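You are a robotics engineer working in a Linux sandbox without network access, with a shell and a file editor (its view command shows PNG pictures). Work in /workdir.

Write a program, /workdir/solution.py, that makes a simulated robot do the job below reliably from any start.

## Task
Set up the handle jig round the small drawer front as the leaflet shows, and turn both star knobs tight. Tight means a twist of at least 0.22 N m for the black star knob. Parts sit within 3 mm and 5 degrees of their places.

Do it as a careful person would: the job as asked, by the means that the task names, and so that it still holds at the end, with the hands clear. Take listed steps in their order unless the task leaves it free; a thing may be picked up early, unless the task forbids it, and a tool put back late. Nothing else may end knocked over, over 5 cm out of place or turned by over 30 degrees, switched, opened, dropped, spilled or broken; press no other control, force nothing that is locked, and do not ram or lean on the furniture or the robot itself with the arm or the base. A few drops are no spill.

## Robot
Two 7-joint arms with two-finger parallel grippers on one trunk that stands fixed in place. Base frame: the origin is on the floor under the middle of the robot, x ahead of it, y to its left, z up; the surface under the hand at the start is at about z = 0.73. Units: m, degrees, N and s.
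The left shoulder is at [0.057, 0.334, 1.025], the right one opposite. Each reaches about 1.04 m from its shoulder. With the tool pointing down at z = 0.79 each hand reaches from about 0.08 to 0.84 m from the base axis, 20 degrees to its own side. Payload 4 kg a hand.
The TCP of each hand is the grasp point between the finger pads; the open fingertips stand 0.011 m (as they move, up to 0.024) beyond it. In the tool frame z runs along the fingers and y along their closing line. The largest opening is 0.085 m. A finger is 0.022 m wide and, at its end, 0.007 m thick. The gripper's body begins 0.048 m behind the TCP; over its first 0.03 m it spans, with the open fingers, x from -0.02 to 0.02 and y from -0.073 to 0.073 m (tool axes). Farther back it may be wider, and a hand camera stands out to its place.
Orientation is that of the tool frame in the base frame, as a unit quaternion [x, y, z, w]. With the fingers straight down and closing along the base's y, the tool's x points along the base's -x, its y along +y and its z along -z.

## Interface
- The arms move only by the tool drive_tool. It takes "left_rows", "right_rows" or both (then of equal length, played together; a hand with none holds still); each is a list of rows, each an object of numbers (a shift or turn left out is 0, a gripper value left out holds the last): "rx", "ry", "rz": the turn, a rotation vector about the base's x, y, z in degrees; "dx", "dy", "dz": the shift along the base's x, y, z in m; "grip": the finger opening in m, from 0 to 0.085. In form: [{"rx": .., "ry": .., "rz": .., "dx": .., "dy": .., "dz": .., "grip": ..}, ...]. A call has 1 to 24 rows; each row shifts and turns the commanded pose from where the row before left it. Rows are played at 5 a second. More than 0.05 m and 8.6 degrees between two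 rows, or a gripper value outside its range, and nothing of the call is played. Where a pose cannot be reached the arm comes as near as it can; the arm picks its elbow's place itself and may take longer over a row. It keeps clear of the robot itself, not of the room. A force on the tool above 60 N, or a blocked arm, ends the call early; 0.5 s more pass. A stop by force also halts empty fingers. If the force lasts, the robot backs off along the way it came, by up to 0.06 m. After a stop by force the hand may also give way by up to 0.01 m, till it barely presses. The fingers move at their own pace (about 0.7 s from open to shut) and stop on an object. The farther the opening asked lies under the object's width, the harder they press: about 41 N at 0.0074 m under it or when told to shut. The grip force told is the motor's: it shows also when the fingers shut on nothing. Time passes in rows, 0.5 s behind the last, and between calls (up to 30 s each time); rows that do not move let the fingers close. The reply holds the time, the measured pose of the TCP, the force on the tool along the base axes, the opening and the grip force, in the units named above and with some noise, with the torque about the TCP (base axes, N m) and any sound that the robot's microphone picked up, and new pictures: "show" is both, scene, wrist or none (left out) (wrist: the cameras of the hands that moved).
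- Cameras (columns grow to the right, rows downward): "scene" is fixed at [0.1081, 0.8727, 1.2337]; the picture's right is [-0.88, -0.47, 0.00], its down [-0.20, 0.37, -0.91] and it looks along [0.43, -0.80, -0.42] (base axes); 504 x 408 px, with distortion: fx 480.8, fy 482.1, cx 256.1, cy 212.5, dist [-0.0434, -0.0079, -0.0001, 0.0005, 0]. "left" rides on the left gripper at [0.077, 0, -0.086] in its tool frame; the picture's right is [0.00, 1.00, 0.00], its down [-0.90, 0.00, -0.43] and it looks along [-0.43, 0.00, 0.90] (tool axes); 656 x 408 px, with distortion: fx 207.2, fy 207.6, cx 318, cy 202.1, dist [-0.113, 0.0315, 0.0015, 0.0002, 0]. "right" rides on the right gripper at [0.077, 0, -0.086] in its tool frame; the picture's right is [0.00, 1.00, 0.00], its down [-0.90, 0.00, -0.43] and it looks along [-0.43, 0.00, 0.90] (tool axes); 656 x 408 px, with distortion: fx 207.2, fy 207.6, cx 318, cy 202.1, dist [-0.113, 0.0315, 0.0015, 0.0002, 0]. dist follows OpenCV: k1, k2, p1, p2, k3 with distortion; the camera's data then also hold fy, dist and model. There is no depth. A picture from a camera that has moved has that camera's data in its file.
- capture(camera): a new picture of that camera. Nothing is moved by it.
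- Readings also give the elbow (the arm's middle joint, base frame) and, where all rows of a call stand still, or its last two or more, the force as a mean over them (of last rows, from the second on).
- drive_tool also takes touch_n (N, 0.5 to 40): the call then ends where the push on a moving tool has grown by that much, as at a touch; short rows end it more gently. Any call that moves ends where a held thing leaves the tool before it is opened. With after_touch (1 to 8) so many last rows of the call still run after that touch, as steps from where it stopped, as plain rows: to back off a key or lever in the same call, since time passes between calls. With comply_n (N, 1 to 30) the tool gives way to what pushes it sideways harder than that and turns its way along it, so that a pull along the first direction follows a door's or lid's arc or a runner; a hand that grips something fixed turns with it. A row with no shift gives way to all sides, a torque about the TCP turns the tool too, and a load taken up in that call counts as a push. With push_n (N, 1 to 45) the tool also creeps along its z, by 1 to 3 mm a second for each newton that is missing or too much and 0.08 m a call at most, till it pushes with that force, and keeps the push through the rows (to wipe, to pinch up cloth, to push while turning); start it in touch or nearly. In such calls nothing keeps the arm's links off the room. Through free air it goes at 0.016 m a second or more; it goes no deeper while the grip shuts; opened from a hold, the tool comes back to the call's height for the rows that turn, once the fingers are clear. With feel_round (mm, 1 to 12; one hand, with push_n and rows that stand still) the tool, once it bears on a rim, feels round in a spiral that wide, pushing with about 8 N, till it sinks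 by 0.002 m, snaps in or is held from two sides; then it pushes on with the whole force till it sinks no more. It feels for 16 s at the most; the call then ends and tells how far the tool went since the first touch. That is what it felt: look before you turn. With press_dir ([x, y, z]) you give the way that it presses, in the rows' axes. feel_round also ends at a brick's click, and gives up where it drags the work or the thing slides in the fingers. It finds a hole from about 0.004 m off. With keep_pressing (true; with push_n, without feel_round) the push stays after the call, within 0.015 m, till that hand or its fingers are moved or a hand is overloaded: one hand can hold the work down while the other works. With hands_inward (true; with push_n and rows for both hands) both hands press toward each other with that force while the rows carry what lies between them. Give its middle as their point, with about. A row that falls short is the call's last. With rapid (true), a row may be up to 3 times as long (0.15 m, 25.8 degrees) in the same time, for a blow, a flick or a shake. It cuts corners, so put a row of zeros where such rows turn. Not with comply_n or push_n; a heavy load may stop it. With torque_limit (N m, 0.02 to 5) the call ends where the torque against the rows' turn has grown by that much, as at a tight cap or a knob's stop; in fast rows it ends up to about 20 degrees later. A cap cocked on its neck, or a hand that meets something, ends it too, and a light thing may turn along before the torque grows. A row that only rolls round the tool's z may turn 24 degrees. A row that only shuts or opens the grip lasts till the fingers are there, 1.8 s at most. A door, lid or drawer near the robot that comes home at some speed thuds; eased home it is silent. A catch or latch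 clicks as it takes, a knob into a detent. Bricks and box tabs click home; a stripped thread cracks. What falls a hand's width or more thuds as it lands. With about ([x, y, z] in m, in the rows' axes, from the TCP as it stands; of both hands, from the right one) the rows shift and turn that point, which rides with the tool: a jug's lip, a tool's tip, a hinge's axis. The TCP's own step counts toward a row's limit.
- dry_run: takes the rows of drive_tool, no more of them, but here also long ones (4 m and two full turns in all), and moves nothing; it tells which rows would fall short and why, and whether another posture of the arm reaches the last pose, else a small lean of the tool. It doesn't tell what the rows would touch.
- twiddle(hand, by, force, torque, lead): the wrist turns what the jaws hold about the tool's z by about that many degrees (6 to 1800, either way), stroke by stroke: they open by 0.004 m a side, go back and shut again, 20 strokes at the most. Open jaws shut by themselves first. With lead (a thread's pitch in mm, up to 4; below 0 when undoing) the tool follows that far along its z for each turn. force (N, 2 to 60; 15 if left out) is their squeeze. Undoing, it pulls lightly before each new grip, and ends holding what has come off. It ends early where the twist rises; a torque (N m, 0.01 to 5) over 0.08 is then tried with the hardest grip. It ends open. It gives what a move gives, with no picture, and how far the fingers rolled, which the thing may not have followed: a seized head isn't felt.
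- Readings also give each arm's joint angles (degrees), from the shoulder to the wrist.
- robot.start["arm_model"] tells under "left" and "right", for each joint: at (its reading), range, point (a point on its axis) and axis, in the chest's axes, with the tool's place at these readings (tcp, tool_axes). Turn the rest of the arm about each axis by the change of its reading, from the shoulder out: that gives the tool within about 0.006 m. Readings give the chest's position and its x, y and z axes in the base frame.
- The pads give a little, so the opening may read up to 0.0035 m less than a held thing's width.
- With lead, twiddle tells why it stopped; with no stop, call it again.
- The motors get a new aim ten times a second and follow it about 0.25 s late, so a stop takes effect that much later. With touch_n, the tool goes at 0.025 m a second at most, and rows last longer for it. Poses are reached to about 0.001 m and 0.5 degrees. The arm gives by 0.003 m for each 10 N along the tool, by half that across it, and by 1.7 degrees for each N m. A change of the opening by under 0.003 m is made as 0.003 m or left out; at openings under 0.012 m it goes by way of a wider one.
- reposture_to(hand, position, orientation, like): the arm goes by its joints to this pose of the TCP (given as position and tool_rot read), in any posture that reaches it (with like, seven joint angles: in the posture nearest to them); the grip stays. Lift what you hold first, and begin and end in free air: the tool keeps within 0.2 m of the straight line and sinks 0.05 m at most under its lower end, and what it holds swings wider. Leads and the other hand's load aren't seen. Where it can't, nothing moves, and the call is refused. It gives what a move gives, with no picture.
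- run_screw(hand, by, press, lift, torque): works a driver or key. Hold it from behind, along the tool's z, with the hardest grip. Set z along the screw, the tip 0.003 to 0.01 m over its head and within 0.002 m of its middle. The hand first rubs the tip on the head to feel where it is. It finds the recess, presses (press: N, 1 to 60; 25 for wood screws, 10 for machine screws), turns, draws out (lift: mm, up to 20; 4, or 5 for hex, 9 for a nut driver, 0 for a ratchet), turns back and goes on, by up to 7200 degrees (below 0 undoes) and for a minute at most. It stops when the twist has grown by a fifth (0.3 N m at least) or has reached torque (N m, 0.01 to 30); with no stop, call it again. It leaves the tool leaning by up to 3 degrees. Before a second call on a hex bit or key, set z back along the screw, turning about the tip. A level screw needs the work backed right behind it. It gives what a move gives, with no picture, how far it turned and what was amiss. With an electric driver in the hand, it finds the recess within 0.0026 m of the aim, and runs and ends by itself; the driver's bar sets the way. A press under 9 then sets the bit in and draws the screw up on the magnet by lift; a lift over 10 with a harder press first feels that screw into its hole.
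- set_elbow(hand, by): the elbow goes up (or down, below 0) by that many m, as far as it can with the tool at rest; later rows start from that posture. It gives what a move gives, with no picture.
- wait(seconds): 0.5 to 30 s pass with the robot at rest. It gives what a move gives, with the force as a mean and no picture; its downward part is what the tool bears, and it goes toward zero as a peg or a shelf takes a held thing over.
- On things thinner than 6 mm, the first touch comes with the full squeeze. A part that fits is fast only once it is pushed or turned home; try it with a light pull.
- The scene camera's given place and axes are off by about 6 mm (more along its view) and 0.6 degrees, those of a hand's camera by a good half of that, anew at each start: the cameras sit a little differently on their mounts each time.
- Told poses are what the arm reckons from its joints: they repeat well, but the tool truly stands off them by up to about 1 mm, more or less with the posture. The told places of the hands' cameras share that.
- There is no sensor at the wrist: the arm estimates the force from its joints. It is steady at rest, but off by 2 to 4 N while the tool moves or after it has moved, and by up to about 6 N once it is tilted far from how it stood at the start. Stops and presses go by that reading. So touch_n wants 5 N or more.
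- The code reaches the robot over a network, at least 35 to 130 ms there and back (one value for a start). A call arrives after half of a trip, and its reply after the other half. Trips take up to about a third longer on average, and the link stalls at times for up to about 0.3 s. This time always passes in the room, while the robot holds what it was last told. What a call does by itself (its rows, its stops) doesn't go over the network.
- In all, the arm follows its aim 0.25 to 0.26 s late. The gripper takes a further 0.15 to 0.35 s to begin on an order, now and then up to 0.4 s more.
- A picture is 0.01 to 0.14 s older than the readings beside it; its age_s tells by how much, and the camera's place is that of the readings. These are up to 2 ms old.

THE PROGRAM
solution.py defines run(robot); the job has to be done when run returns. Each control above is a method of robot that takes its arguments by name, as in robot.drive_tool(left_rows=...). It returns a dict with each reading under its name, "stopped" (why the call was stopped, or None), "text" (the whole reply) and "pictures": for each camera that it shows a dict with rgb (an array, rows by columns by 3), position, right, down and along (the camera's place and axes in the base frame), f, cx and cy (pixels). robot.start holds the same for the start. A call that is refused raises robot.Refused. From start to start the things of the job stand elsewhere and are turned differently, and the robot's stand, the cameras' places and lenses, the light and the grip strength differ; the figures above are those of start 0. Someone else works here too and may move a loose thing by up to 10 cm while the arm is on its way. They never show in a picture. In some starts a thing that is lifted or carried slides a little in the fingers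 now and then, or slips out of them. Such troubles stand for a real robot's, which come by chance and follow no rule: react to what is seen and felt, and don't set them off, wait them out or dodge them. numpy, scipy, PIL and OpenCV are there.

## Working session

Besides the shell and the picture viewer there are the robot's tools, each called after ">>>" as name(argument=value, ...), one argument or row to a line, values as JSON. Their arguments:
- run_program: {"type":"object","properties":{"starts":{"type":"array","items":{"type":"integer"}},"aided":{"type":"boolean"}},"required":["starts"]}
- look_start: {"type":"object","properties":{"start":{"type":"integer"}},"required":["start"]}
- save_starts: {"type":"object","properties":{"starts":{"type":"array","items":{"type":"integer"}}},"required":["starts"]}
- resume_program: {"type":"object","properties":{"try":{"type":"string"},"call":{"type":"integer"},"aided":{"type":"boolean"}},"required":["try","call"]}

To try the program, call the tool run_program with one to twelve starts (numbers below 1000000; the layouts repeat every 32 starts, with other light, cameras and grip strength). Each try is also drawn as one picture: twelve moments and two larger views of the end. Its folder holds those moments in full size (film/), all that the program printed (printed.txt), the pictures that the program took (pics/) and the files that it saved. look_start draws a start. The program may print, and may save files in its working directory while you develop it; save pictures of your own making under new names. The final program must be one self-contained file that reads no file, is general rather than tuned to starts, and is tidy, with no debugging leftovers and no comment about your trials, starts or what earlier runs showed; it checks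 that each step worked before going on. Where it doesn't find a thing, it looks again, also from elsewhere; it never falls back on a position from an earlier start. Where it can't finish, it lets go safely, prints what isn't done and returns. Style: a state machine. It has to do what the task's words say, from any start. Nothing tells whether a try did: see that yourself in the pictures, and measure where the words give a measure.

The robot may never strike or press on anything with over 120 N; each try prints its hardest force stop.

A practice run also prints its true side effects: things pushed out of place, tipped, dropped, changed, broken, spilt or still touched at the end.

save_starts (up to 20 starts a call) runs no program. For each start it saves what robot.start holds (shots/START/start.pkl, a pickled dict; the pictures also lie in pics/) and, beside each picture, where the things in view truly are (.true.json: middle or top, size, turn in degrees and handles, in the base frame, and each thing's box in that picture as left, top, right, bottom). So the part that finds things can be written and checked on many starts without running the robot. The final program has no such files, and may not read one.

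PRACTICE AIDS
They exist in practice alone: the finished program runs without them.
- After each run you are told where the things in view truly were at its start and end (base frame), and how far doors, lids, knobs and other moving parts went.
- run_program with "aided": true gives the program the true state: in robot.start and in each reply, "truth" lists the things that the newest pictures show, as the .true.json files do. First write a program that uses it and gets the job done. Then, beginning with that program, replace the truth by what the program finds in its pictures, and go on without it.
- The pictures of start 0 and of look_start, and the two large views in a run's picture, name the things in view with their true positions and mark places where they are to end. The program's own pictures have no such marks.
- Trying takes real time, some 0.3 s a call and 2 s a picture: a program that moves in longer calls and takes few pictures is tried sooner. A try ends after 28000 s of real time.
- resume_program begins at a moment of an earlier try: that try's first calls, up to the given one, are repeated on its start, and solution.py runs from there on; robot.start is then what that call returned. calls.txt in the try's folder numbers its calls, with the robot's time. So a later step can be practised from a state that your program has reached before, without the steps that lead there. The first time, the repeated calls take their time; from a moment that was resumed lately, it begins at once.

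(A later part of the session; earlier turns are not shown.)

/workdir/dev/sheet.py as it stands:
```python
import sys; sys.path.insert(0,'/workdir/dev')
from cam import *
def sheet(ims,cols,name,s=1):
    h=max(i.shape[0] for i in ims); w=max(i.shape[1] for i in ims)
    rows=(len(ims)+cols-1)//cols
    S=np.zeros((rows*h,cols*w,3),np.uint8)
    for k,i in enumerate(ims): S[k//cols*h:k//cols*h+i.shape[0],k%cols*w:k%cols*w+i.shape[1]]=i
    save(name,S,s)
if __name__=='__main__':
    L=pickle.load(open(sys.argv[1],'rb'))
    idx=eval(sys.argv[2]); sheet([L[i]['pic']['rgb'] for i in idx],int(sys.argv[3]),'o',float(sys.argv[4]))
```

View /workdir/v/o.png

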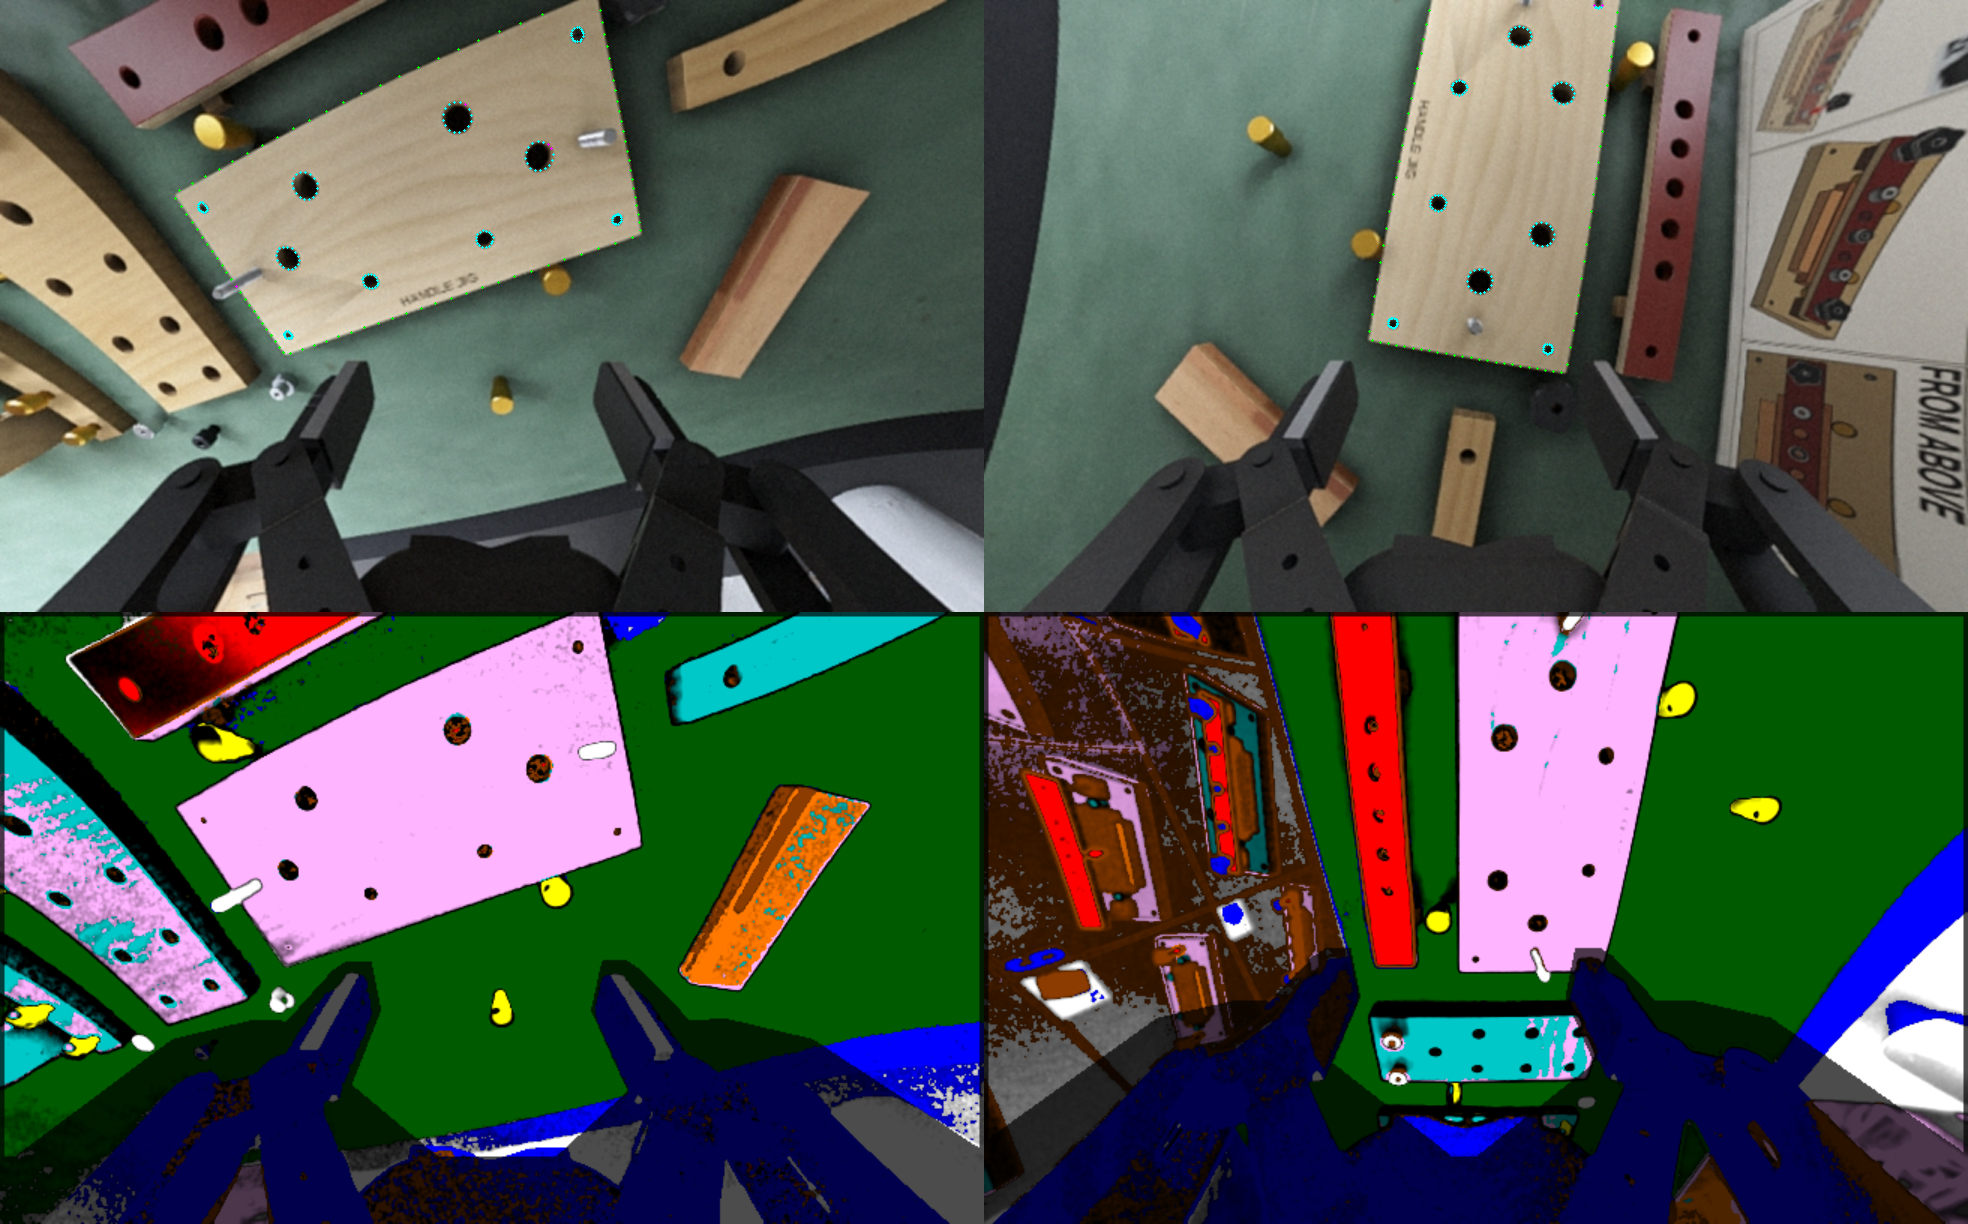

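```bash
cd /workdir && ls -la . src dev && cat src/10_geometry.py src/15_kit.py
```

```text
.:
total 48
drwxr-xr-x  9 agent agent  4096 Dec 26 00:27 .
drwxr-xr-x 22 root  root   4096 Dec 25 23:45 ..
drwxr-xr-x  2 agent agent  4096 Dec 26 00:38 dev
drwxr-xr-x  2 agent agent  4096 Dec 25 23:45 pics
drwxr-xr-x 24 agent agent  4096 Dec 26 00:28 runs
drwxr-xr-x 38 agent agent  4096 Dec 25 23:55 shots
-rw-r--r--  1 agent agent 10854 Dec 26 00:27 solution.py
drwxr-xr-x  2 agent agent  4096 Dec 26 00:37 src
drwxr-xr-x  3 agent agent  4096 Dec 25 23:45 start0
drwxr-xr-x  2 agent agent  4096 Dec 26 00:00 v

dev:
total 132
drwxr-xr-x 2 agent agent  4096 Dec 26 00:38 .
drwxr-xr-x 9 agent agent  4096 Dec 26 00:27 ..
-rw-r--r-- 1 agent agent  3636 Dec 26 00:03 ba1.py
-rw-r--r-- 1 agent agent   663 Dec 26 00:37 cal.py
-rw-r--r-- 1 agent agent   293 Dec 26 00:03 cal0.pkl
-rw-r--r-- 1 agent agent  1719 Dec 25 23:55 cam.py
-rw-r--r-- 1 agent agent 63353 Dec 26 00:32 col.pkl
-rw-r--r-- 1 agent agent  1951 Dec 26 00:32 col.py
-rw-r--r-- 1 agent agent  2867 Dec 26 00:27 collect.py
-rw-r--r-- 1 agent agent  2635 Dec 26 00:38 ds.py
-rw-r--r-- 1 agent agent  2775 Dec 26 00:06 mot.py
-rw-r--r-- 1 agent agent  8005 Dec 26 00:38 mounts.pkl
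-rw-r--r-- 1 agent agent   527 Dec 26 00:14 sheet.py
-rw-r--r-- 1 agent agent  1206 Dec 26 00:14 t1.py
-rw-r--r-- 1 agent agent  2200 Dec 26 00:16 t2.py
-rw-r--r-- 1 agent agent   206 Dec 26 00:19 t3.py
-rw-r--r-- 1 agent agent   260 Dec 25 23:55 truth.py

src:
total 48
drwxr-xr-x 2 agent agent 4096 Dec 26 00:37 .
drwxr-xr-x 9 agent agent 4096 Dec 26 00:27 ..
-rw-r--r-- 1 agent agent 1406 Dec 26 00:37 10_geometry.py
-rw-r--r-- 1 agent agent 5620 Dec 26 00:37 15_kit.py
-rw-r--r-- 1 agent agent 5936 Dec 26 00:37 20_view.py
-rw-r--r-- 1 agent agent 9127 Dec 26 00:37 30_fit.py
-rw-r--r-- 1 agent agent 4898 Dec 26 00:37 50_hand.py
from functools import cached_property

import cv2
import numpy as np
from scipy import ndimage
from scipy.spatial.transform import Rotation

MM = 0.001
UP = np.array([0.0, 0.0, 1.0])
FINGERS_DOWN = np.diag([-1.0, 1.0, -1.0])


# ---------------------------------------------------------------------------------------------- geometry

def unit(v):
    return v / (np.linalg.norm(v, axis=-1, keepdims=True) + 1e-12)


def pose(position=(0, 0, 0), rotation=np.eye(3)):
    T = np.eye(4)
    T[:3, :3], T[:3, 3] = rotation, position
    return T


def euler(yaw=0.0, pitch=0.0, roll=0.0):
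    return Rotation.from_euler('ZYX', [yaw, pitch, roll], degrees=True).as_matrix()


def spin(rotation_vector):
    return cv2.Rodrigues(np.asarray(rotation_vector, float))[0]


def shifted(T, shift):
    return pose(T[:3, 3] + shift, T[:3, :3])


def apply(T, points):
    return np.asarray(points) @ T[:3, :3].T + T[:3, 3]


def inverse(T):
    return pose(-T[:3, :3].T @ T[:3, 3], T[:3, :3].T)


def angle_between(a, b):
    return np.degrees(np.arccos(np.clip(np.sum(unit(a) * unit(b), axis=-1), -1, 1)))


def tool_pose(position, yaw, pitch=0.0, roll=0.0):
    """Fingers down at zero angles; a positive pitch raises the hand's camera."""
    return pose(position, euler(yaw, pitch, roll) @ FINGERS_DOWN)


def tool_angles(T):
    return Rotation.from_matrix(T[:3, :3] @ FINGERS_DOWN).as_euler('ZYX', degrees=True)


# ---------------------------------------------------------------------------------------------- the kit (sizes in mm)

def circle(radius, x=0.0, y=0.0, lobes=0, swell=0.0, corners=30):
    turn = np.arange(corners) * 2 * np.pi / corners
    return (radius + swell * np.cos(lobes * turn))[:, None] * np.c_[np.cos(turn), np.sin(turn)] + [x, y]


def rectangle(width, length):
    return np.array([[1, -1], [1, 1], [-1, 1], [-1, -1]]) * [width / 2, length / 2]


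class Prism:
    """An outline drawn out along z: its corners, its bounding planes and points along its edges."""

    def __init__(self, outline, bottom, top, bevel=0.0, hole=False):
        outline, bottom, top, bevel = np.asarray(outline) * MM, bottom * MM, top * MM, bevel * MM
        ring = np.c_[outline, np.zeros(len(outline))]
        self.corners = np.vstack([ring + bottom * UP, ring + top * UP])
        sides = np.roll(ring, -1, axis=0) - ring
        outward = unit(np.cross(sides, UP))
        self.planes = np.vstack([outward, UP, -UP])
        self.offsets = (self.corners @ self.planes.T).max(axis=0)
        outward = -outward if hole else outward
        edges = []
        for index, (corner, side, normal) in enumerate(zip(ring, sides, outward)):
            count = int(np.clip(np.linalg.norm(side) / 0.003, 1, 24))
            for share in (np.arange(count) + 0.5) / count:
                for level, face in ((top, UP), (bottom, -UP)):
                    point = corner + share * side + level * UP - 0.3 * bevel * (face + normal)
                    edges.append(np.r_[point, unit(side), face, normal, hole])
            if not hole:
                for level in np.arange(bottom + 0.002, top - 0.0015, 0.0025):
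                    edges.append(np.r_[corner + level * UP, UP, outward[index - 1], normal, hole])
        self.edges = np.array(edges)

    def crossing(self, eye, points):
        """Where the lines from an eye through points enter and leave it, as shares of the way; inf if they miss."""
        rate = (points - eye) @ self.planes.T
        share = (self.offsets - 0.0002 - self.planes @ eye) / np.where(np.abs(rate) < 1e-12, 1e-12, rate)
        enter = np.where(rate < 0, share, -np.inf).max(axis=1)
        return np.where(enter < np.where(rate >= 0, share, np.inf).min(axis=1), enter, np.inf)


class Kind:
    """A sort of thing. Its frame lies in its middle, z up as it sits in the jig, y along its length.

    rests: the angles about y at which it can lie still; fold: its symmetry about z (0 if round);
    flips: whether it is the same upside down.
    """

    def __init__(self, name, material, prisms, holes=(), rests=(0,), fold=0, flips=False):
        self.name, self.material, self.prisms = name, material, prisms
        self.rests, self.fold, self.flips = rests, fold, flips
        self.corners = np.vstack([prism.corners for prism in prisms])
        self.size = np.ptp(self.corners, axis=0)
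        self.radius = np.linalg.norm(self.corners, axis=1).max()
        self.edges = np.vstack([prism.edges for prism in (*prisms, *holes)])
        self.edge_owner = np.concatenate([np.full(len(prism.edges), n) for n, prism in enumerate((*prisms, *holes))])

    def bottom(self, T):
        return apply(T, self.corners)[:, 2].min()


def bore(radius, half_height, x=0.0, y=0.0):
    return Prism(circle(radius, x, y, corners=16), -half_height, half_height, hole=True)


def bush(name, material, bore_radius):
    return Kind(name, material, [Prism(circle(10.2), -0.5, 11.5, 0.5), Prism(circle(7), -11.5, -0.5, 0.5)],
                [bore(bore_radius, 11.5)], rests=(0, 180, 90))


DOG_HOLES = [(38.5, -55), (38.5, 55), (0, -95.5), (0, 95.5)]
FENCE_X, DOWEL_Y, STUD_Y, STUD_HEIGHT, BUSH_PITCH = -38.5, 45, 125, 43, 32

BASE = Kind('base', 'pale', [Prism(rectangle(144, 300), -12, 12)],
            [bore(8.9, 12, x, y) for x, y in DOG_HOLES] + [bore(5.9, 12, FENCE_X, y) for y in (-DOWEL_Y, DOWEL_Y)]
            + [bore(3.5, 12, x, y) for x in (-56, 56) for y in (-135, 135)], fold=1)
RACK = Kind('rack', 'tan', [Prism(rectangle(110, 270), -12, 12)], fold=2)
STUD = Kind('stud', 'silver', [Prism(circle(4), -STUD_HEIGHT / 2, STUD_HEIGHT / 2)])
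DOG = Kind('brass dog', 'brass', [Prism(circle(10), 1.2, 16.8, 1), Prism(circle(8), -16.8, 1.2, 1)], rests=(0, 180, 83))
FENCE = Kind('fence', 'orange', [Prism(rectangle(20, 140), -2.5, 15.5)]
             + [Prism(circle(5, 0, y, corners=16), -15.5, -2.5, 1) for y in (-DOWEL_Y, DOWEL_Y)], rests=(0, 90, 180), fold=2)
FRONT = Kind('drawer front', 'orange', [Prism(rectangle(56, 170), -9, 9)], rests=(0, 90), fold=2, flips=True)
SPACER = Kind('spacer block', 'brown', [Prism(rectangle(32, 32), -9.5, 9.5)], [bore(5, 9.5)],
              rests=(0, 90), fold=4, flips=True)
BAR = Kind('guide bar', 'red', [Prism(rectangle(40, 290), -6, 6)],
           [bore(5, 6, 0, y) for y in (-STUD_Y, STUD_Y)] + [bore(8, 6, 0, n * BUSH_PITCH) for n in range(-2, 3)], fold=2)
BLACK_BUSH = bush('black bush', 'black', 4)
SILVER_BUSH = bush('silver bush', 'silver', 2.5)
WASHER = Kind('washer', 'silver', [Prism(circle(12), -2, 2, 0.5)], [bore(5, 2)], flips=True)
KNOB = Kind('star knob', 'black', [Prism(circle(19, lobes=5, swell=1.7, corners=40), -1.5, 10.5, 1.5),
                                   Prism(circle(9), -10.5, -1.5)], [bore(4, 10.5)], rests=(0, 180, 90), fold=5)


class Body:
    """A thing in the room; slot is the place in the jig that it has been seen to sit in."""

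    def __init__(self, kind, T, score=0.0):
        self.kind, self.T, self.score, self.slot = kind, T, score, None

    @property
    def position(self):
        return self.T[:3, 3]
```

```bash
cd /workdir && cat src/20_view.py src/30_fit.py
```

```text
# ---------------------------------------------------------------------------------------------- pictures

def tip_reach(gap):
    """How far the fingertips stand beyond the TCP at an opening."""
    return np.interp(gap, [0.02, 0.03, 0.04, 0.056, 0.066, 0.085], [0.0241, 0.0235, 0.0221, 0.0196, 0.0173, 0.0107])


def finger_sections(gap):
    """One finger from its tip back to the palm, as sections: half width, inner y, outer y, z (tool axes)."""
    inner, tip = gap / 2, tip_reach(gap)
    return np.array([[0.011, inner, inner + 0.008, tip], [0.011, inner, inner + 0.011, tip - 0.006],
                     [0.011, inner, inner + 0.015, tip - 0.036], [0.0195, inner, inner + 0.016, tip - 0.039],
                     [0.0195, inner, inner + 0.032, tip - 0.046], [0.02, 0.0, max(inner + 0.032, 0.062), -0.064],
                     [0.038, 0.0, 0.055 + 0.2 * gap, -0.075]])


def ramp(value, zero, one):
    return np.clip((value - zero) / (one - zero), 0, 1)


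def table_colour(rgb):
    """The usual colour of the green table top in a picture."""
    pixels = rgb[:rgb.shape[0] // 2].reshape(-1, 3).astype(float)
    red, green, blue = pixels.T
    greenish = (green > 1.12 * red) & (green > 0.95 * blue) & (green > 30)
    return np.median(pixels[greenish], axis=0) if greenish.sum() > 3000 else np.full(3, np.nan)


def materials(rgb, table):
    """How much each pixel looks like each material (0..255), judged by its colour beside that of the table."""
    tint = np.log((cv2.GaussianBlur(rgb.astype(np.float32), (0, 0), 0.7) + 3) / (table + 3).astype(np.float32))
    light = tint[..., 1]
    red, blue = tint[..., 0] - light, tint[..., 2] - light

    def near(first, last, spread):
        (r0, b0), (r1, b1) = first, last
        share = np.clip(((red - r0) * (r1 - r0) + (blue - b0) * (b1 - b0)) / ((r1 - r0) ** 2 + (b1 - b0) ** 2), 0, 1)
        return ramp(np.hypot(red - r0 - share * (r1 - r0), blue - b0 - share * (b1 - b0)), 1.5 * spread, 0.5 * spread)

    scores = {
        'table': ramp(red - 0.25 * np.minimum(-blue, 0.2), 0.13, 0.07) * ramp(blue, -0.3, -0.2) * ramp(blue, 0.17, 0.11)
        * ramp(light, -1.5, -1.1),
        'brass': ramp(-blue - 0.8 * np.maximum(red - 0.45, 0), 0.38, 0.58) * ramp(light, -1.2, -0.8),
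        'silver': near((0.17, 0.13), (0.23, 0.19), 0.085) * ramp(light, -0.55, -0.25),
        'black': near((0.16, 0.13), (0.25, 0.22), 0.12) * ramp(light, -0.15, -0.45),
        'brown': near((0.38, 0.1), (0.72, -0.25), 0.13) * ramp(light, 0.45, 0.2),
        'orange': near((0.39, -0.06), (0.56, -0.22), 0.06) * ramp(light, -0.3, 0.1),
        'tan': near((0.36, -0.15), (0.43, -0.26), 0.06) * ramp(light, -0.3, 0.1),
        'pale': near((0.29, 0.0), (0.35, -0.08), 0.06) * ramp(light, -0.2, 0.15),
        'red': ramp(red + 1.5 * np.clip(blue, -0.4, 0.15), 0.6, 0.85)}
    return {name: (255 * score).astype(np.uint8) for name, score in scores.items()}


class View:
    """One picture of a hand's camera, with the corrections known for that camera."""

    def __init__(self, picture, hand, tool, gap):
        self.rgb = np.ascontiguousarray(picture['rgb'], np.uint8)
        self.hand, self.tool, self.gap = hand, tool, gap
        self.told = pose(picture['position'], np.array([picture['right'], picture['down'], picture['along']]).T)
        self.focal = np.array([picture['f'], picture.get('fy', picture['f'])])
        self.centre = np.array([picture['cx'], picture['cy']])
        self.dist = np.array(picture.get('dist', np.zeros(5)), float)
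        self.mask_mount = self.mask = None

    @property
    def camera(self):
        return self.told @ self.hand.mount

    @cached_property
    def material(self):
        return materials(self.rgb, self.hand.table_colour)

    @property
    def clear(self):
        """255 where the picture shows the room, 0 where it shows the hand itself or is too near its rim."""
        if self.mask_mount is not self.hand.mount:
            covered = np.zeros(self.rgb.shape[:2], np.uint8)
            sections = finger_sections(self.gap)
            for side in (-1, 1):
                rims = [[(x, side * y, z) for x in (-half, half) for y in (inner, outer)] for half, inner, outer, z in sections]
                for near, far in zip(rims, rims[1:]):
                    fill_hull(covered, self.project(apply(self.tool, near + far)))
            covered = cv2.dilate(covered, np.ones((3, 3)), iterations=1 if self.hand.calibrated else 14)
            covered[:3], covered[-45:], covered[:, :3], covered[:, -3:] = 1, 1, 1, 1
            self.mask_mount, self.mask = self.hand.mount, np.where(covered, 0, 255).astype(np.uint8)
        return self.mask

    def pixels(self, local):
        """Pixel places of points in the camera's frame; far outside the picture for points it cannot see."""
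        depth = np.maximum(local[..., 2], 1e-4)
        x, y = local[..., 0] / depth, local[..., 1] / depth
        k1, k2, p1, p2, k3 = self.dist.tolist()
        r2 = np.minimum(x * x + y * y, 9.0)
        radial = 1 + r2 * (k1 + r2 * (k2 + r2 * k3))
        u = x * radial + 2 * p1 * x * y + p2 * (r2 + 2 * x * x)
        v = y * radial + p1 * (r2 + 2 * y * y) + 2 * p2 * x * y
        return np.stack([u * float(self.focal[0]) + float(self.centre[0]),
                         v * float(self.focal[1]) + float(self.centre[1])], axis=-1)

    def project(self, points):
        return self.pixels(apply(inverse(self.camera), points))

    def sees(self, points):
        return sample(self.clear, self.project(np.reshape(points, (1, -1, 3))))[0] > 250


def sample(image, pixels):
    """An image's values at a 2-d array of pixel places; zero outside it."""
    return cv2.remap(image, np.clip(pixels, -9, 9999).astype(np.float32), None, cv2.INTER_LINEAR)


def fill_hull(image, points, value=1):
    hull = cv2.convexHull(np.round(np.clip(points, -2000, 3000) * 8).astype(np.int32))
    cv2.fillConvexPoly(image, hull, value, shift=3)


# ---------------------------------------------------------------------------------------------- fitting things to pictures

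CONTRAST = np.array([[2.0, 0.0, 0.33], [-2.0, -1.5, 0.34], [0.0, 1.5, 0.33]], np.float32)


def hidden(eye, points, bodies):
    """Which points lie behind one of these bodies."""
    behind = np.zeros(len(points), bool)
    way = points - eye
    for body in bodies:
        share = np.clip(way @ (body.position - eye) / np.sum(way * way, axis=1), 0, 1)
        if np.any(np.linalg.norm(eye + share[:, None] * way - body.position, axis=1) < body.kind.radius):
            back = inverse(body.T)
            for prism in body.kind.prisms:
                behind |= prism.crossing(apply(back, eye), apply(back, points)) < 0.995
    return behind


def visible_edges(kind, T, view, others):
    """Edge points of a thing that a picture should show: points, outward directions, which are outline, which holes."""
    eye = apply(inverse(T), view.camera[:3, 3])
    point, tangent, first, second, hole = np.split(kind.edges, [3, 6, 9, 12], axis=1)
    hole, sight = hole[:, 0] > 0, unit(eye - point)
    facing_first, facing_second = np.sum(sight * first, axis=1), np.sum(sight * second, axis=1)
    rim = tangent[:, 2] == 0
    outline = ~hole & ((facing_first > 0) != (facing_second > 0))
    crease = ~hole & rim & (facing_first > 0.15) & (facing_second > 0.15)
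    if kind.material == 'silver' and abs(T[2, 2]) > 0.7:
        # Upright bright steel mirrors the table in its sides: only its level faces stand out.
        outline, crease = ~hole & rim & (facing_first > 0), np.zeros_like(crease)
    chosen = np.flatnonzero(outline | (crease & (kind.material != 'black')) | (hole & (facing_first > 0.45)))
    seen, outline = np.ones(len(chosen), bool), outline[chosen]
    for number, prism in enumerate(kind.prisms if len(kind.prisms) > 1 else ()):
        share = np.where(kind.edge_owner[chosen] == number, np.inf, prism.crossing(eye, point[chosen]))
        seen &= share > 0.999
        outline &= np.isinf(share)
    world = apply(T, point[chosen])
    if len(chosen):
        seen &= view.sees(world) & ~hidden(view.camera[:3, 3], world, others)
    chosen = chosen[seen]
    outward = unit(np.cross(sight[chosen], tangent[chosen]))
    away = np.where((facing_first > 0)[chosen, None], second[chosen], first[chosen])
    outward *= np.sign(np.sum(outward * away, axis=1))[:, None]
    return world[seen], tangent[chosen] @ T[:3, :3].T, outward @ T[:3, :3].T, outline[seen], hole[chosen]


class Trace:
    """The edges of a thing as found in one picture, searched for within some pixels of where they should be."""

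    def __init__(self, kind, T, view, reach, others=()):
        self.view = view
        self.points, tangent, outward, self.outline, hole = visible_edges(kind, T, view, others)
        count = len(self.points)
        self.weight, self.miss, self.slope = np.zeros(count), np.zeros(count), np.zeros((count, 3))
        if count == 0:
            return
        pixel = view.project(self.points)
        motion = (view.project(self.points[:, None] + 1e-5 * np.eye(3)) - pixel[:, None]) / 1e-5
        normal = unit(np.einsum('ni,nij->nj', tangent, motion))[:, ::-1] * [1, -1]
        normal *= np.sign(np.einsum('ni,nij,nj->n', outward, motion, normal))[:, None]
        self.slope = np.einsum('nij,nj->ni', motion, normal)
        offsets = np.arange(-reach - 3, reach + 3.1, 0.5)
        line = pixel[:, None] + offsets[:, None] * normal[:, None]
        beside = 0.7 * normal[:, None, ::-1] * [1, -1]
        colour = sum(sample(view.rgb, line + n * beside).astype(np.float32) for n in (-1, 0, 1)) / 3
        step = (colour[:, 4:] + colour[:, 3:-1] - colour[:, 1:-3] - colour[:, :-4]) / 2
        steepness = np.linalg.norm(step @ CONTRAST, axis=2)
        steepness = np.where(hole[:, None], np.maximum(-step.mean(axis=2), 0), steepness)
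        contrast = (steepness / (colour[:, 2:-2].mean(axis=2) + 25))[:, 4:-4]
        own = sample(view.material[kind.material], line) / 255.0
        inside, outside = (own[:, :-12] + own[:, 2:-10]) / 2, (own[:, 10:-2] + own[:, 12:]) / 2
        quality = ramp(contrast, 0.015, 0.16) ** 0.7 * (0.25 + 0.75 * inside)
        quality *= np.where(self.outline[:, None], 1 - 0.6 * outside, 1) * (sample(view.clear, line)[:, 6:-6] > 250)
        before, here, after = steepness[:, 3:-5], steepness[:, 4:-4], steepness[:, 5:-3]
        quality *= (here >= before) & (here > after)
        merit = quality * (1 + contrast) * np.exp(-0.5 * (offsets[6:-6] / (0.8 * reach)) ** 2)
        best = np.arange(count), merit.argmax(axis=1)
        bend = np.minimum(before[best] - 2 * here[best] + after[best], -1e-6)
        self.miss = offsets[6:-6][best[1]] + 0.25 * np.clip((before[best] - after[best]) / bend, -1, 1)
        self.weight = quality[best] * np.where(self.outline, 1.0, 0.6)

    def jacobian(self, T):
        """How the misses answer to a shift of the thing and a turn about its middle."""
        return np.c_[self.slope, np.cross(self.points - T[:3, 3], self.slope)]


def robust(weight, miss, reach):
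    return weight / (1 + (miss / (0.25 * reach)) ** 2) / (0.3 * reach) ** 2


def fit(kind, T, views, slack, others=(), reaches=(6, 4, 3, 2, 2), axes=np.eye(3)):
    """The pose near T that suits the pictures best. slack: how far it may be off (mm and degrees, along axes)."""
    frame = np.kron(np.eye(2), axes)
    stiffness = frame @ np.diag((np.asarray(slack) * np.repeat([MM, np.pi / 180], 3)) ** -2.0) @ frame.T
    moved = np.zeros(6)
    for reach in reaches:
        traces = [Trace(kind, T, view, reach, others) for view in views]
        jacobian = np.vstack([trace.jacobian(T) for trace in traces])
        miss, weight = (np.concatenate([getattr(trace, name) for trace in traces]) for name in ('miss', 'weight'))
        step = np.zeros(6)
        for _ in range(4):
            weighted = jacobian.T * robust(weight, miss - jacobian @ step, reach)
            step = np.linalg.solve(weighted @ jacobian + stiffness, weighted @ miss - stiffness @ moved)
        moved += step
        T = pose(T[:3, 3] + step[:3], spin(step[3:]) @ T[:3, :3])
    return T


def edge_match(kind, T, views, others=()):
    """The share of a thing's outline that the pictures bear out."""
    traces = [Trace(kind, T, view, 2, others) for view in views]
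    found = sum(np.sum((np.minimum(t.weight / 0.5, 1) * np.exp(-0.5 * (t.miss / 0.8) ** 2))[t.outline]) for t in traces)
    return found / (sum(t.outline.sum() for t in traces) + 10)


def area_match(kind, T, views, others=()):
    """How much of the thing's own colour it covers in the pictures, less what it covers of other colours (mm2)."""
    total = 0.0
    for view in views:
        covered = np.zeros(view.rgb.shape[:2], np.uint8)
        for prism in kind.prisms:
            corners = apply(T, prism.corners)
            if kind.material == 'silver' and abs(T[2, 2]) > 0.7:
                corners = corners[np.argsort(corners[:, 2])[len(corners) // 2:]]
            fill_hull(covered, view.project(corners))
        own = view.material[kind.material][(covered > 0) & (view.clear > 0)] / 255.0
        total += np.sum(own - 0.4) * (np.linalg.norm(view.camera[:3, 3] - T[:3, 3]) / view.focal[0] / MM) ** 2
    return total / len(views)


def calibrate(hand, base, views, others=()):
    """Fits the base's pose and the way that a hand's camera sits on its mount. Returns the pose as that hand sees it."""
    stiffness = np.diag(np.r_[0.02, 0.02, 0.0005, 0.001, 0.001, 0.1, np.full(3, 0.005), np.full(3, 0.01)] ** -2.0)
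    moved = np.zeros(12)
    for reach in (10, 8, 6, 4, 3, 2, 2, 2):
        traces = [Trace(BASE, base, view, reach, others) for view in views]
        step = np.zeros(12)
        wobbles = [np.zeros(3) for _ in traces]
        for _ in range(4):
            matrix, vector, parts = stiffness.copy(), -stiffness @ moved, []
            for trace, wobble in zip(traces, wobbles):
                camera = trace.view.camera
                turned = np.c_[trace.slope, np.cross(trace.points - camera[:3, 3], trace.slope)]
                jacobian = np.c_[trace.jacobian(base), -turned @ np.kron(np.eye(2), camera[:3, :3])]
                weight = robust(trace.weight, trace.miss - jacobian @ step - trace.slope @ wobble, reach)
                # The arm stands a little off its told pose, differently in each posture.
                absorb = np.linalg.solve(trace.slope.T * weight @ trace.slope + np.eye(3) / 0.0003 ** 2, trace.slope.T * weight)
                weighted = jacobian.T * weight - jacobian.T * weight @ trace.slope @ absorb
                matrix, vector = matrix + weighted @ jacobian, vector + weighted @ trace.miss
                parts.append((absorb, trace.miss, jacobian))
            step = np.linalg.solve(matrix, vector)
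            wobbles = [absorb @ (miss - jacobian @ step) for absorb, miss, jacobian in parts]
        moved += step
        base = pose(base[:3, 3] + step[:3], spin(step[3:6]) @ base[:3, :3])
        hand.mount = hand.mount @ pose(step[6:9], spin(step[9:]))
    hand.calibrated = True
    return base
```

```bash
cd /workdir && cat src/50_hand.py dev/ds.py dev/cal.py dev/collect.py
```

```text
# ---------------------------------------------------------------------------------------------- arms

UPPER_ARM, FOREARM, WRIST_TO_TCP = 0.421, 0.314, 0.3095
OPEN = 0.085


class Hand:
    """One arm: its readings, its commanded pose and the moves that it makes."""

    def __init__(self, robot, name):
        self.robot, self.name = robot, name
        self.side = 1 if name == 'left' else -1
        self.shoulder = np.array([0.06, 0.33 * self.side, 1.025])
        self.home = tool_pose([0.38, 0.36 * self.side, 1.02], 90 * self.side)
        self.mount, self.calibrated, self.table_colour = np.eye(4), False, None
        self.reply = robot.start
        self.aim = self.tool

    def reading(self, name):
        return np.array(self.reply[f'{self.name}_{name}'], float)

    @property
    def tool(self):
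        return pose(self.reading('position'), Rotation.from_quat(self.reading('tool_rot')).as_matrix())

    @property
    def gap(self):
        return float(self.reading('finger_gap'))

    def posture(self, T):
        """Shoulder-to-wrist distance, wrist bend and wrist roll (0..360) with the elbow up, for tool poses."""
        along = T[..., :3, 2]
        span = T[..., :3, 3] - WRIST_TO_TCP * along - self.shoulder
        length = np.linalg.norm(span, axis=-1)
        line = unit(span)
        upward = unit(UP - line * line[..., 2:])
        cosine = np.clip((length ** 2 + FOREARM ** 2 - UPPER_ARM ** 2) / (2 * length * FOREARM), -1, 1)[..., None]
        forearm = line * cosine - upward * np.sqrt(1 - cosine ** 2)
        hinge = unit(np.cross(forearm, along))
        roll = np.degrees(np.arctan2(-np.sum(hinge * T[..., :3, 0], -1), np.sum(hinge * T[..., :3, 1], -1)))
        return length, angle_between(forearm, along), (self.side * roll) % 360

    def ease(self, T):
        """Above zero where the arm reaches a tool pose; one or more where it does so in comfort."""
        length, bend, roll = self.posture(T)
        return np.min([(0.729 - length) / 0.03, (length - 0.27) / 0.03, (bend - 16) / 15, (112 - bend) / 10,
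                       (roll - 18) / 20, (342 - roll) / 20], axis=0)

    def line(self, start, end, step=0.045):
        """Tool poses from one pose to another, turning the way round that keeps the wrist off its stop."""
        first, last = tool_angles(start), tool_angles(end)
        short = (last[0] - first[0] + 180) % 360 - 180
        ways = []
        for turn in (short, short - 360 * np.sign(short)):
            change = np.r_[turn, (last - first)[1:]]
            count = int(max(1, np.ceil(np.linalg.norm(end[:3, 3] - start[:3, 3]) / step),
                            np.ceil(np.abs(change).sum() / 8.0)))
            share = np.arange(count + 1)[:, None] / count
            way = np.tile(np.eye(4), (count + 1, 1, 1))
            way[:, :3, 3] = start[:3, 3] + share * (end[:3, 3] - start[:3, 3])
            way[:, :3, :3] = Rotation.from_euler('ZYX', first + share * change, degrees=True).as_matrix() @ FINGERS_DOWN
            if np.abs(np.diff(self.posture(way)[2])).max() < 180:
                return list(way[1:])
            ways.append(way)
        return list(ways[0][1:])

    def call(self, control, **arguments):
        self.reply = getattr(self.robot, control)(hand=self.name, **arguments)
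        self.aim = self.tool

    def drive(self, way, grip=None, show=False, **options):
        """Plays tool poses as rows. False if the move was stopped."""
        for first in range(0, len(way), 24):
            rows = []
            for T in way[first:first + 24]:
                turn = Rotation.from_matrix(T[:3, :3] @ self.aim[:3, :3].T).as_rotvec(degrees=True)
                row = dict(zip(('dx', 'dy', 'dz', 'rx', 'ry', 'rz'), np.r_[T[:3, 3] - self.aim[:3, 3], turn].tolist()))
                rows.append(row if grip is None else dict(row, grip=float(grip)))
                self.aim = T
            if show and first + 24 >= len(way):
                options['show'] = 'wrist'
            self.reply = self.robot.drive_tool(**{f'{self.name}_rows': rows}, **options)
            if self.reply['stopped'] or 'push_n' in options:
                self.aim = self.tool
                return not self.reply['stopped']
        return True

    def move(self, *stops, step=0.045, **options):
        way = []
        for stop in stops:
            way += self.line(way[-1] if way else self.aim, stop, step)
        return self.drive(way, **options)

    def look(self):
        self.drive([self.aim], show=True)
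        return View(self.reply['pictures'][self.name], self, self.tool, self.gap)

    def reposture(self, T):
        """Goes to a pose by the joints, with the elbow up and the wrist unflipped."""
        self.call('reposture_to', position=T[:3, 3].tolist(), orientation=Rotation.from_matrix(T[:3, :3]).as_quat().tolist(),
                  like=[0, 25, 0, 95, 0, 60, 90])
        self.aim = T
import sys,glob,pickle,os,time
sys.path.insert(0,'/workdir/dev')
for f in sorted(glob.glob('/workdir/src/[0-9]*.py')): exec(compile(open(f).read(),f,'exec'))
from cam import save
from sheet import sheet
np.set_printoptions(precision=4,suppress=True,linewidth=200)
class Stub:
    start={'left_position':[0,0,0],'left_tool_rot':[0,1,0,0],'right_position':[0,0,0],'right_tool_rot':[0,1,0,0],'left_finger_gap':.085,'right_finger_gap':.085}
def mkview(l,H):
    p=dict(l['pic']); p['rgb']=cv2.imdecode(p['rgb'],1)
    v=View(p,H[l['hand']],l['tool'],l['gap']); v.tag=l['tag']; v.truth=l['truth']; return v
def load(s):
    f=sorted(glob.glob(f'/workdir/runs/*_start{s}/data.pkl'))[-1]
    D=pickle.load(open(f,'rb')); H={n:Hand(Stub,n) for n in ('left','right')}
    V=[mkview(l,H) for l in D['log']]
    for h in H.values(): h.table_colour=np.nanmedian([table_colour(v.rgb) for v in V if v.hand is h and v.tag in('high','low')],0)
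    return V,H,D['truth'],D['base']
STARTS=sorted({int(f.split('start')[1].split('/')[0]) for f in glob.glob('/workdir/runs/*/data.pkl')})
def crop(v,P,r=40,s=4):
    u=v.project(np.array(P,float)); M=np.array([[s,0,-s*(u[0]-r)],[0,s,-s*(u[1]-r)]],float)
    return cv2.warpAffine(v.rgb,M,(2*r*s,2*r*s),flags=cv2.INTER_CUBIC)

def overlay(v,bodies,s=1,others=(),found=True):
    im=cv2.resize(v.rgb,None,fx=s,fy=s,interpolation=cv2.INTER_CUBIC)
    for k,T in bodies:
        t=Trace(k,T,v,2,others)
        for u,o,w,m in zip(v.project(t.points),t.outline,t.weight,t.miss):
            cv2.circle(im,tuple(np.round((u+.5)*s-.5).astype(int)),1,((0,255,0) if o else (0,255,255)) if w>.25 and abs(m)<1 else (255,0,255),-1)
    return im
def ocrop(v,bodies,r=40,s=4,others=()):
    im=overlay(v,bodies,s,others); u=v.project(bodies[0][1][:3,3]); M=np.array([[1,0,-s*(u[0]-r)],[0,1,-s*(u[1]-r)]],float).round()
    return cv2.warpAffine(im,M,(int(2*r*s),int(2*r*s)))
PAL=dict(table=(0,90,0),brass=(255,255,0),silver=(255,255,255),black=(0,0,255),brown=(140,60,0),orange=(255,120,0),tan=(0,200,200),pale=(255,180,255),red=(255,0,0))
def matim(v):
    S=np.stack([v.material[k] for k in PAL],-1); return (np.array(list(PAL.values()))[S.argmax(-1)]*(S.max(-1)/255.*(.3+.7*(v.clear>0)))[...,None]).astype(np.uint8)
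KINDS={'brass dog':DOG,'silver drill bush':SILVER_BUSH,'black drill bush':BLACK_BUSH,'small drawer front':FRONT,'dowelled fence':FENCE,'red guide bar':BAR,'spacer block':SPACER,'thick washer':WASHER,'black star knob':KNOB}
def loadc(s):
    V,H,T,B=load(s); M=pickle.load(open('/workdir/dev/mounts.pkl','rb'))
    for h in H.values(): h.mount,h.base=M[s,h.name]; h.calibrated=True
    return V,H,T,B
exec(open('/workdir/dev/ds.py').read())
M={}
for s in STARTS:
    V,H,T,B=load(s)
    for h in H.values():
        t0=time.time()
        vs=[v for v in V if v.hand is h and v.tag in('cal','low','high')]
        b=calibrate(h,pose(np.r_[B+[.002,-.002],.742],euler(1)),vs)
        M[s,h.name]=(h.mount,b)
        print(s,h.name[0],'base',((b[:3,3]-np.r_[B,.742])*1e3).round(2),Rotation.from_matrix(b[:3,:3]).as_rotvec(degrees=True).round(2),'mount',(h.mount[:3,3]*1e3).round(1),Rotation.from_matrix(h.mount[:3,:3]).as_rotvec(degrees=True).round(2),'match',round(edge_match(BASE,b,vs),2),round(time.time()-t0,1))
pickle.dump(M,open('/workdir/dev/mounts.pkl','wb'))

import pickle
np.set_printoptions(precision=3,suppress=True,linewidth=200)
def run(robot):
    H={n:Hand(robot,n) for n in ('left','right')}
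    LOG=[]; TR={}
    def note(r):
        for t in r.get('truth') or []:
            k=[k for k in TR if k[0]==t['name'] and np.hypot(k[1]-t['centre'][0],k[2]-t['centre'][1])<0.004]
            TR[k[0] if k else (t['name'],*t['centre'])]=t
    def snap(h,T,tag):
        ok=h.move(T); v=h.look(); r=h.reply; note(r)
        err=np.linalg.norm(h.tool[:3,3]-T[:3,3])
        if not ok or err>0.003: print('BAD',tag,h.name,T[:3,3],tool_angles(T),err,h.ease(T),r['text'][-200:])
        p=dict(r['pictures'][h.name]); p['rgb']=cv2.imencode('.png',np.asarray(p['rgb'],np.uint8))[1]
        LOG.append(dict(tag=tag,hand=h.name,pic=p,tool=h.tool,gap=h.gap,truth=r.get('truth'),joints=h.reading('joint angles'),elbow=h.reading('elbow'),post=h.posture(T),t=r['t']))
    note(robot.start)
    for h in H.values(): h.reposture(h.home)
    for h in H.values():
        s=h.side
        snap(h,h.home,'high')
        snap(h,tool_pose([0.50,0.12*s,1.10],110*s),'high')
        snap(h,tool_pose([0.58,0.33*s,1.10],180*s),'high')
        h.move(h.home)
    B=np.array(min([t['centre'][:2] for t in TR.values() if 'washer' in t['name']],key=lambda c:c[1]))-[.145,.235]
    for h in H.values():
        s=h.side
        ys=[0.40,0.25,0.10] if s>0 else [-0.40,-0.25,-0.10]
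        for x,y,yaw in [(0.40,ys[0],90),(0.40,ys[1],90),(0.40,ys[2],90),(0.66,ys[2],90),(0.67,ys[1],90),(0.68,ys[0],90),(0.68,ys[0]-0.06*s,180),(0.50,ys[1],180),(0.33,ys[1],180)]:
            snap(h,tool_pose([x,y,0.92],yaw*s),'low')
        for yaw,pitch in ((290,0),(240,25),(200,0),(150,20),(100,0),(80,25),(80,-22),(40,0)):
            T=tool_pose([0,0,0],yaw*s,pitch)
            cam=T[:3,:3]@[0.077,0,-0.086]; d=T[:3,:3]@unit(np.array([-0.15,0,1]))
            tgt=np.r_[B+[-0.02,0.05*s],0.754]
            for back in np.arange(0,0.2,0.01):
                T[:3,3]=tgt-d*0.22-cam+back*unit((h.shoulder-tgt)*[1,1,0]); T[2,3]=max(T[2,3],0.87)
                if h.ease(T)>0.3: break
            snap(h,T,'cal')
        h.move(h.home)
    for h in H.values():
        s=h.side
        for t in list(TR.values()):
            c=np.array(t['centre'])
            left=any(w in t['name'] for w in ('dog','bush','washer','bar'))
            if left!=(s>0): continue
            for off in ([-0.06,0.01],[0.03,-0.04],[0.02,0.05]):
                T=tool_pose([c[0]+off[0],c[1]+(0.05+off[1])*s,0.865],90*s)
                T[0,3]=min(T[0,3],B[0]+0.15); T[1,3]=np.clip(T[1,3],B[1]-0.47,0.52)
                while h.ease(T)<0.2: T[:3,3]+=0.01*unit(([0.42,0.25*s,0]-T[:3,3])*[1,1,0])
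                snap(h,T,('close',t['name'],tuple(c)))
        h.move(h.home)
    pickle.dump(dict(log=LOG,truth=list(TR.values()),base=B),open('data.pkl','wb'))
    print(len(LOG),len(TR))
```

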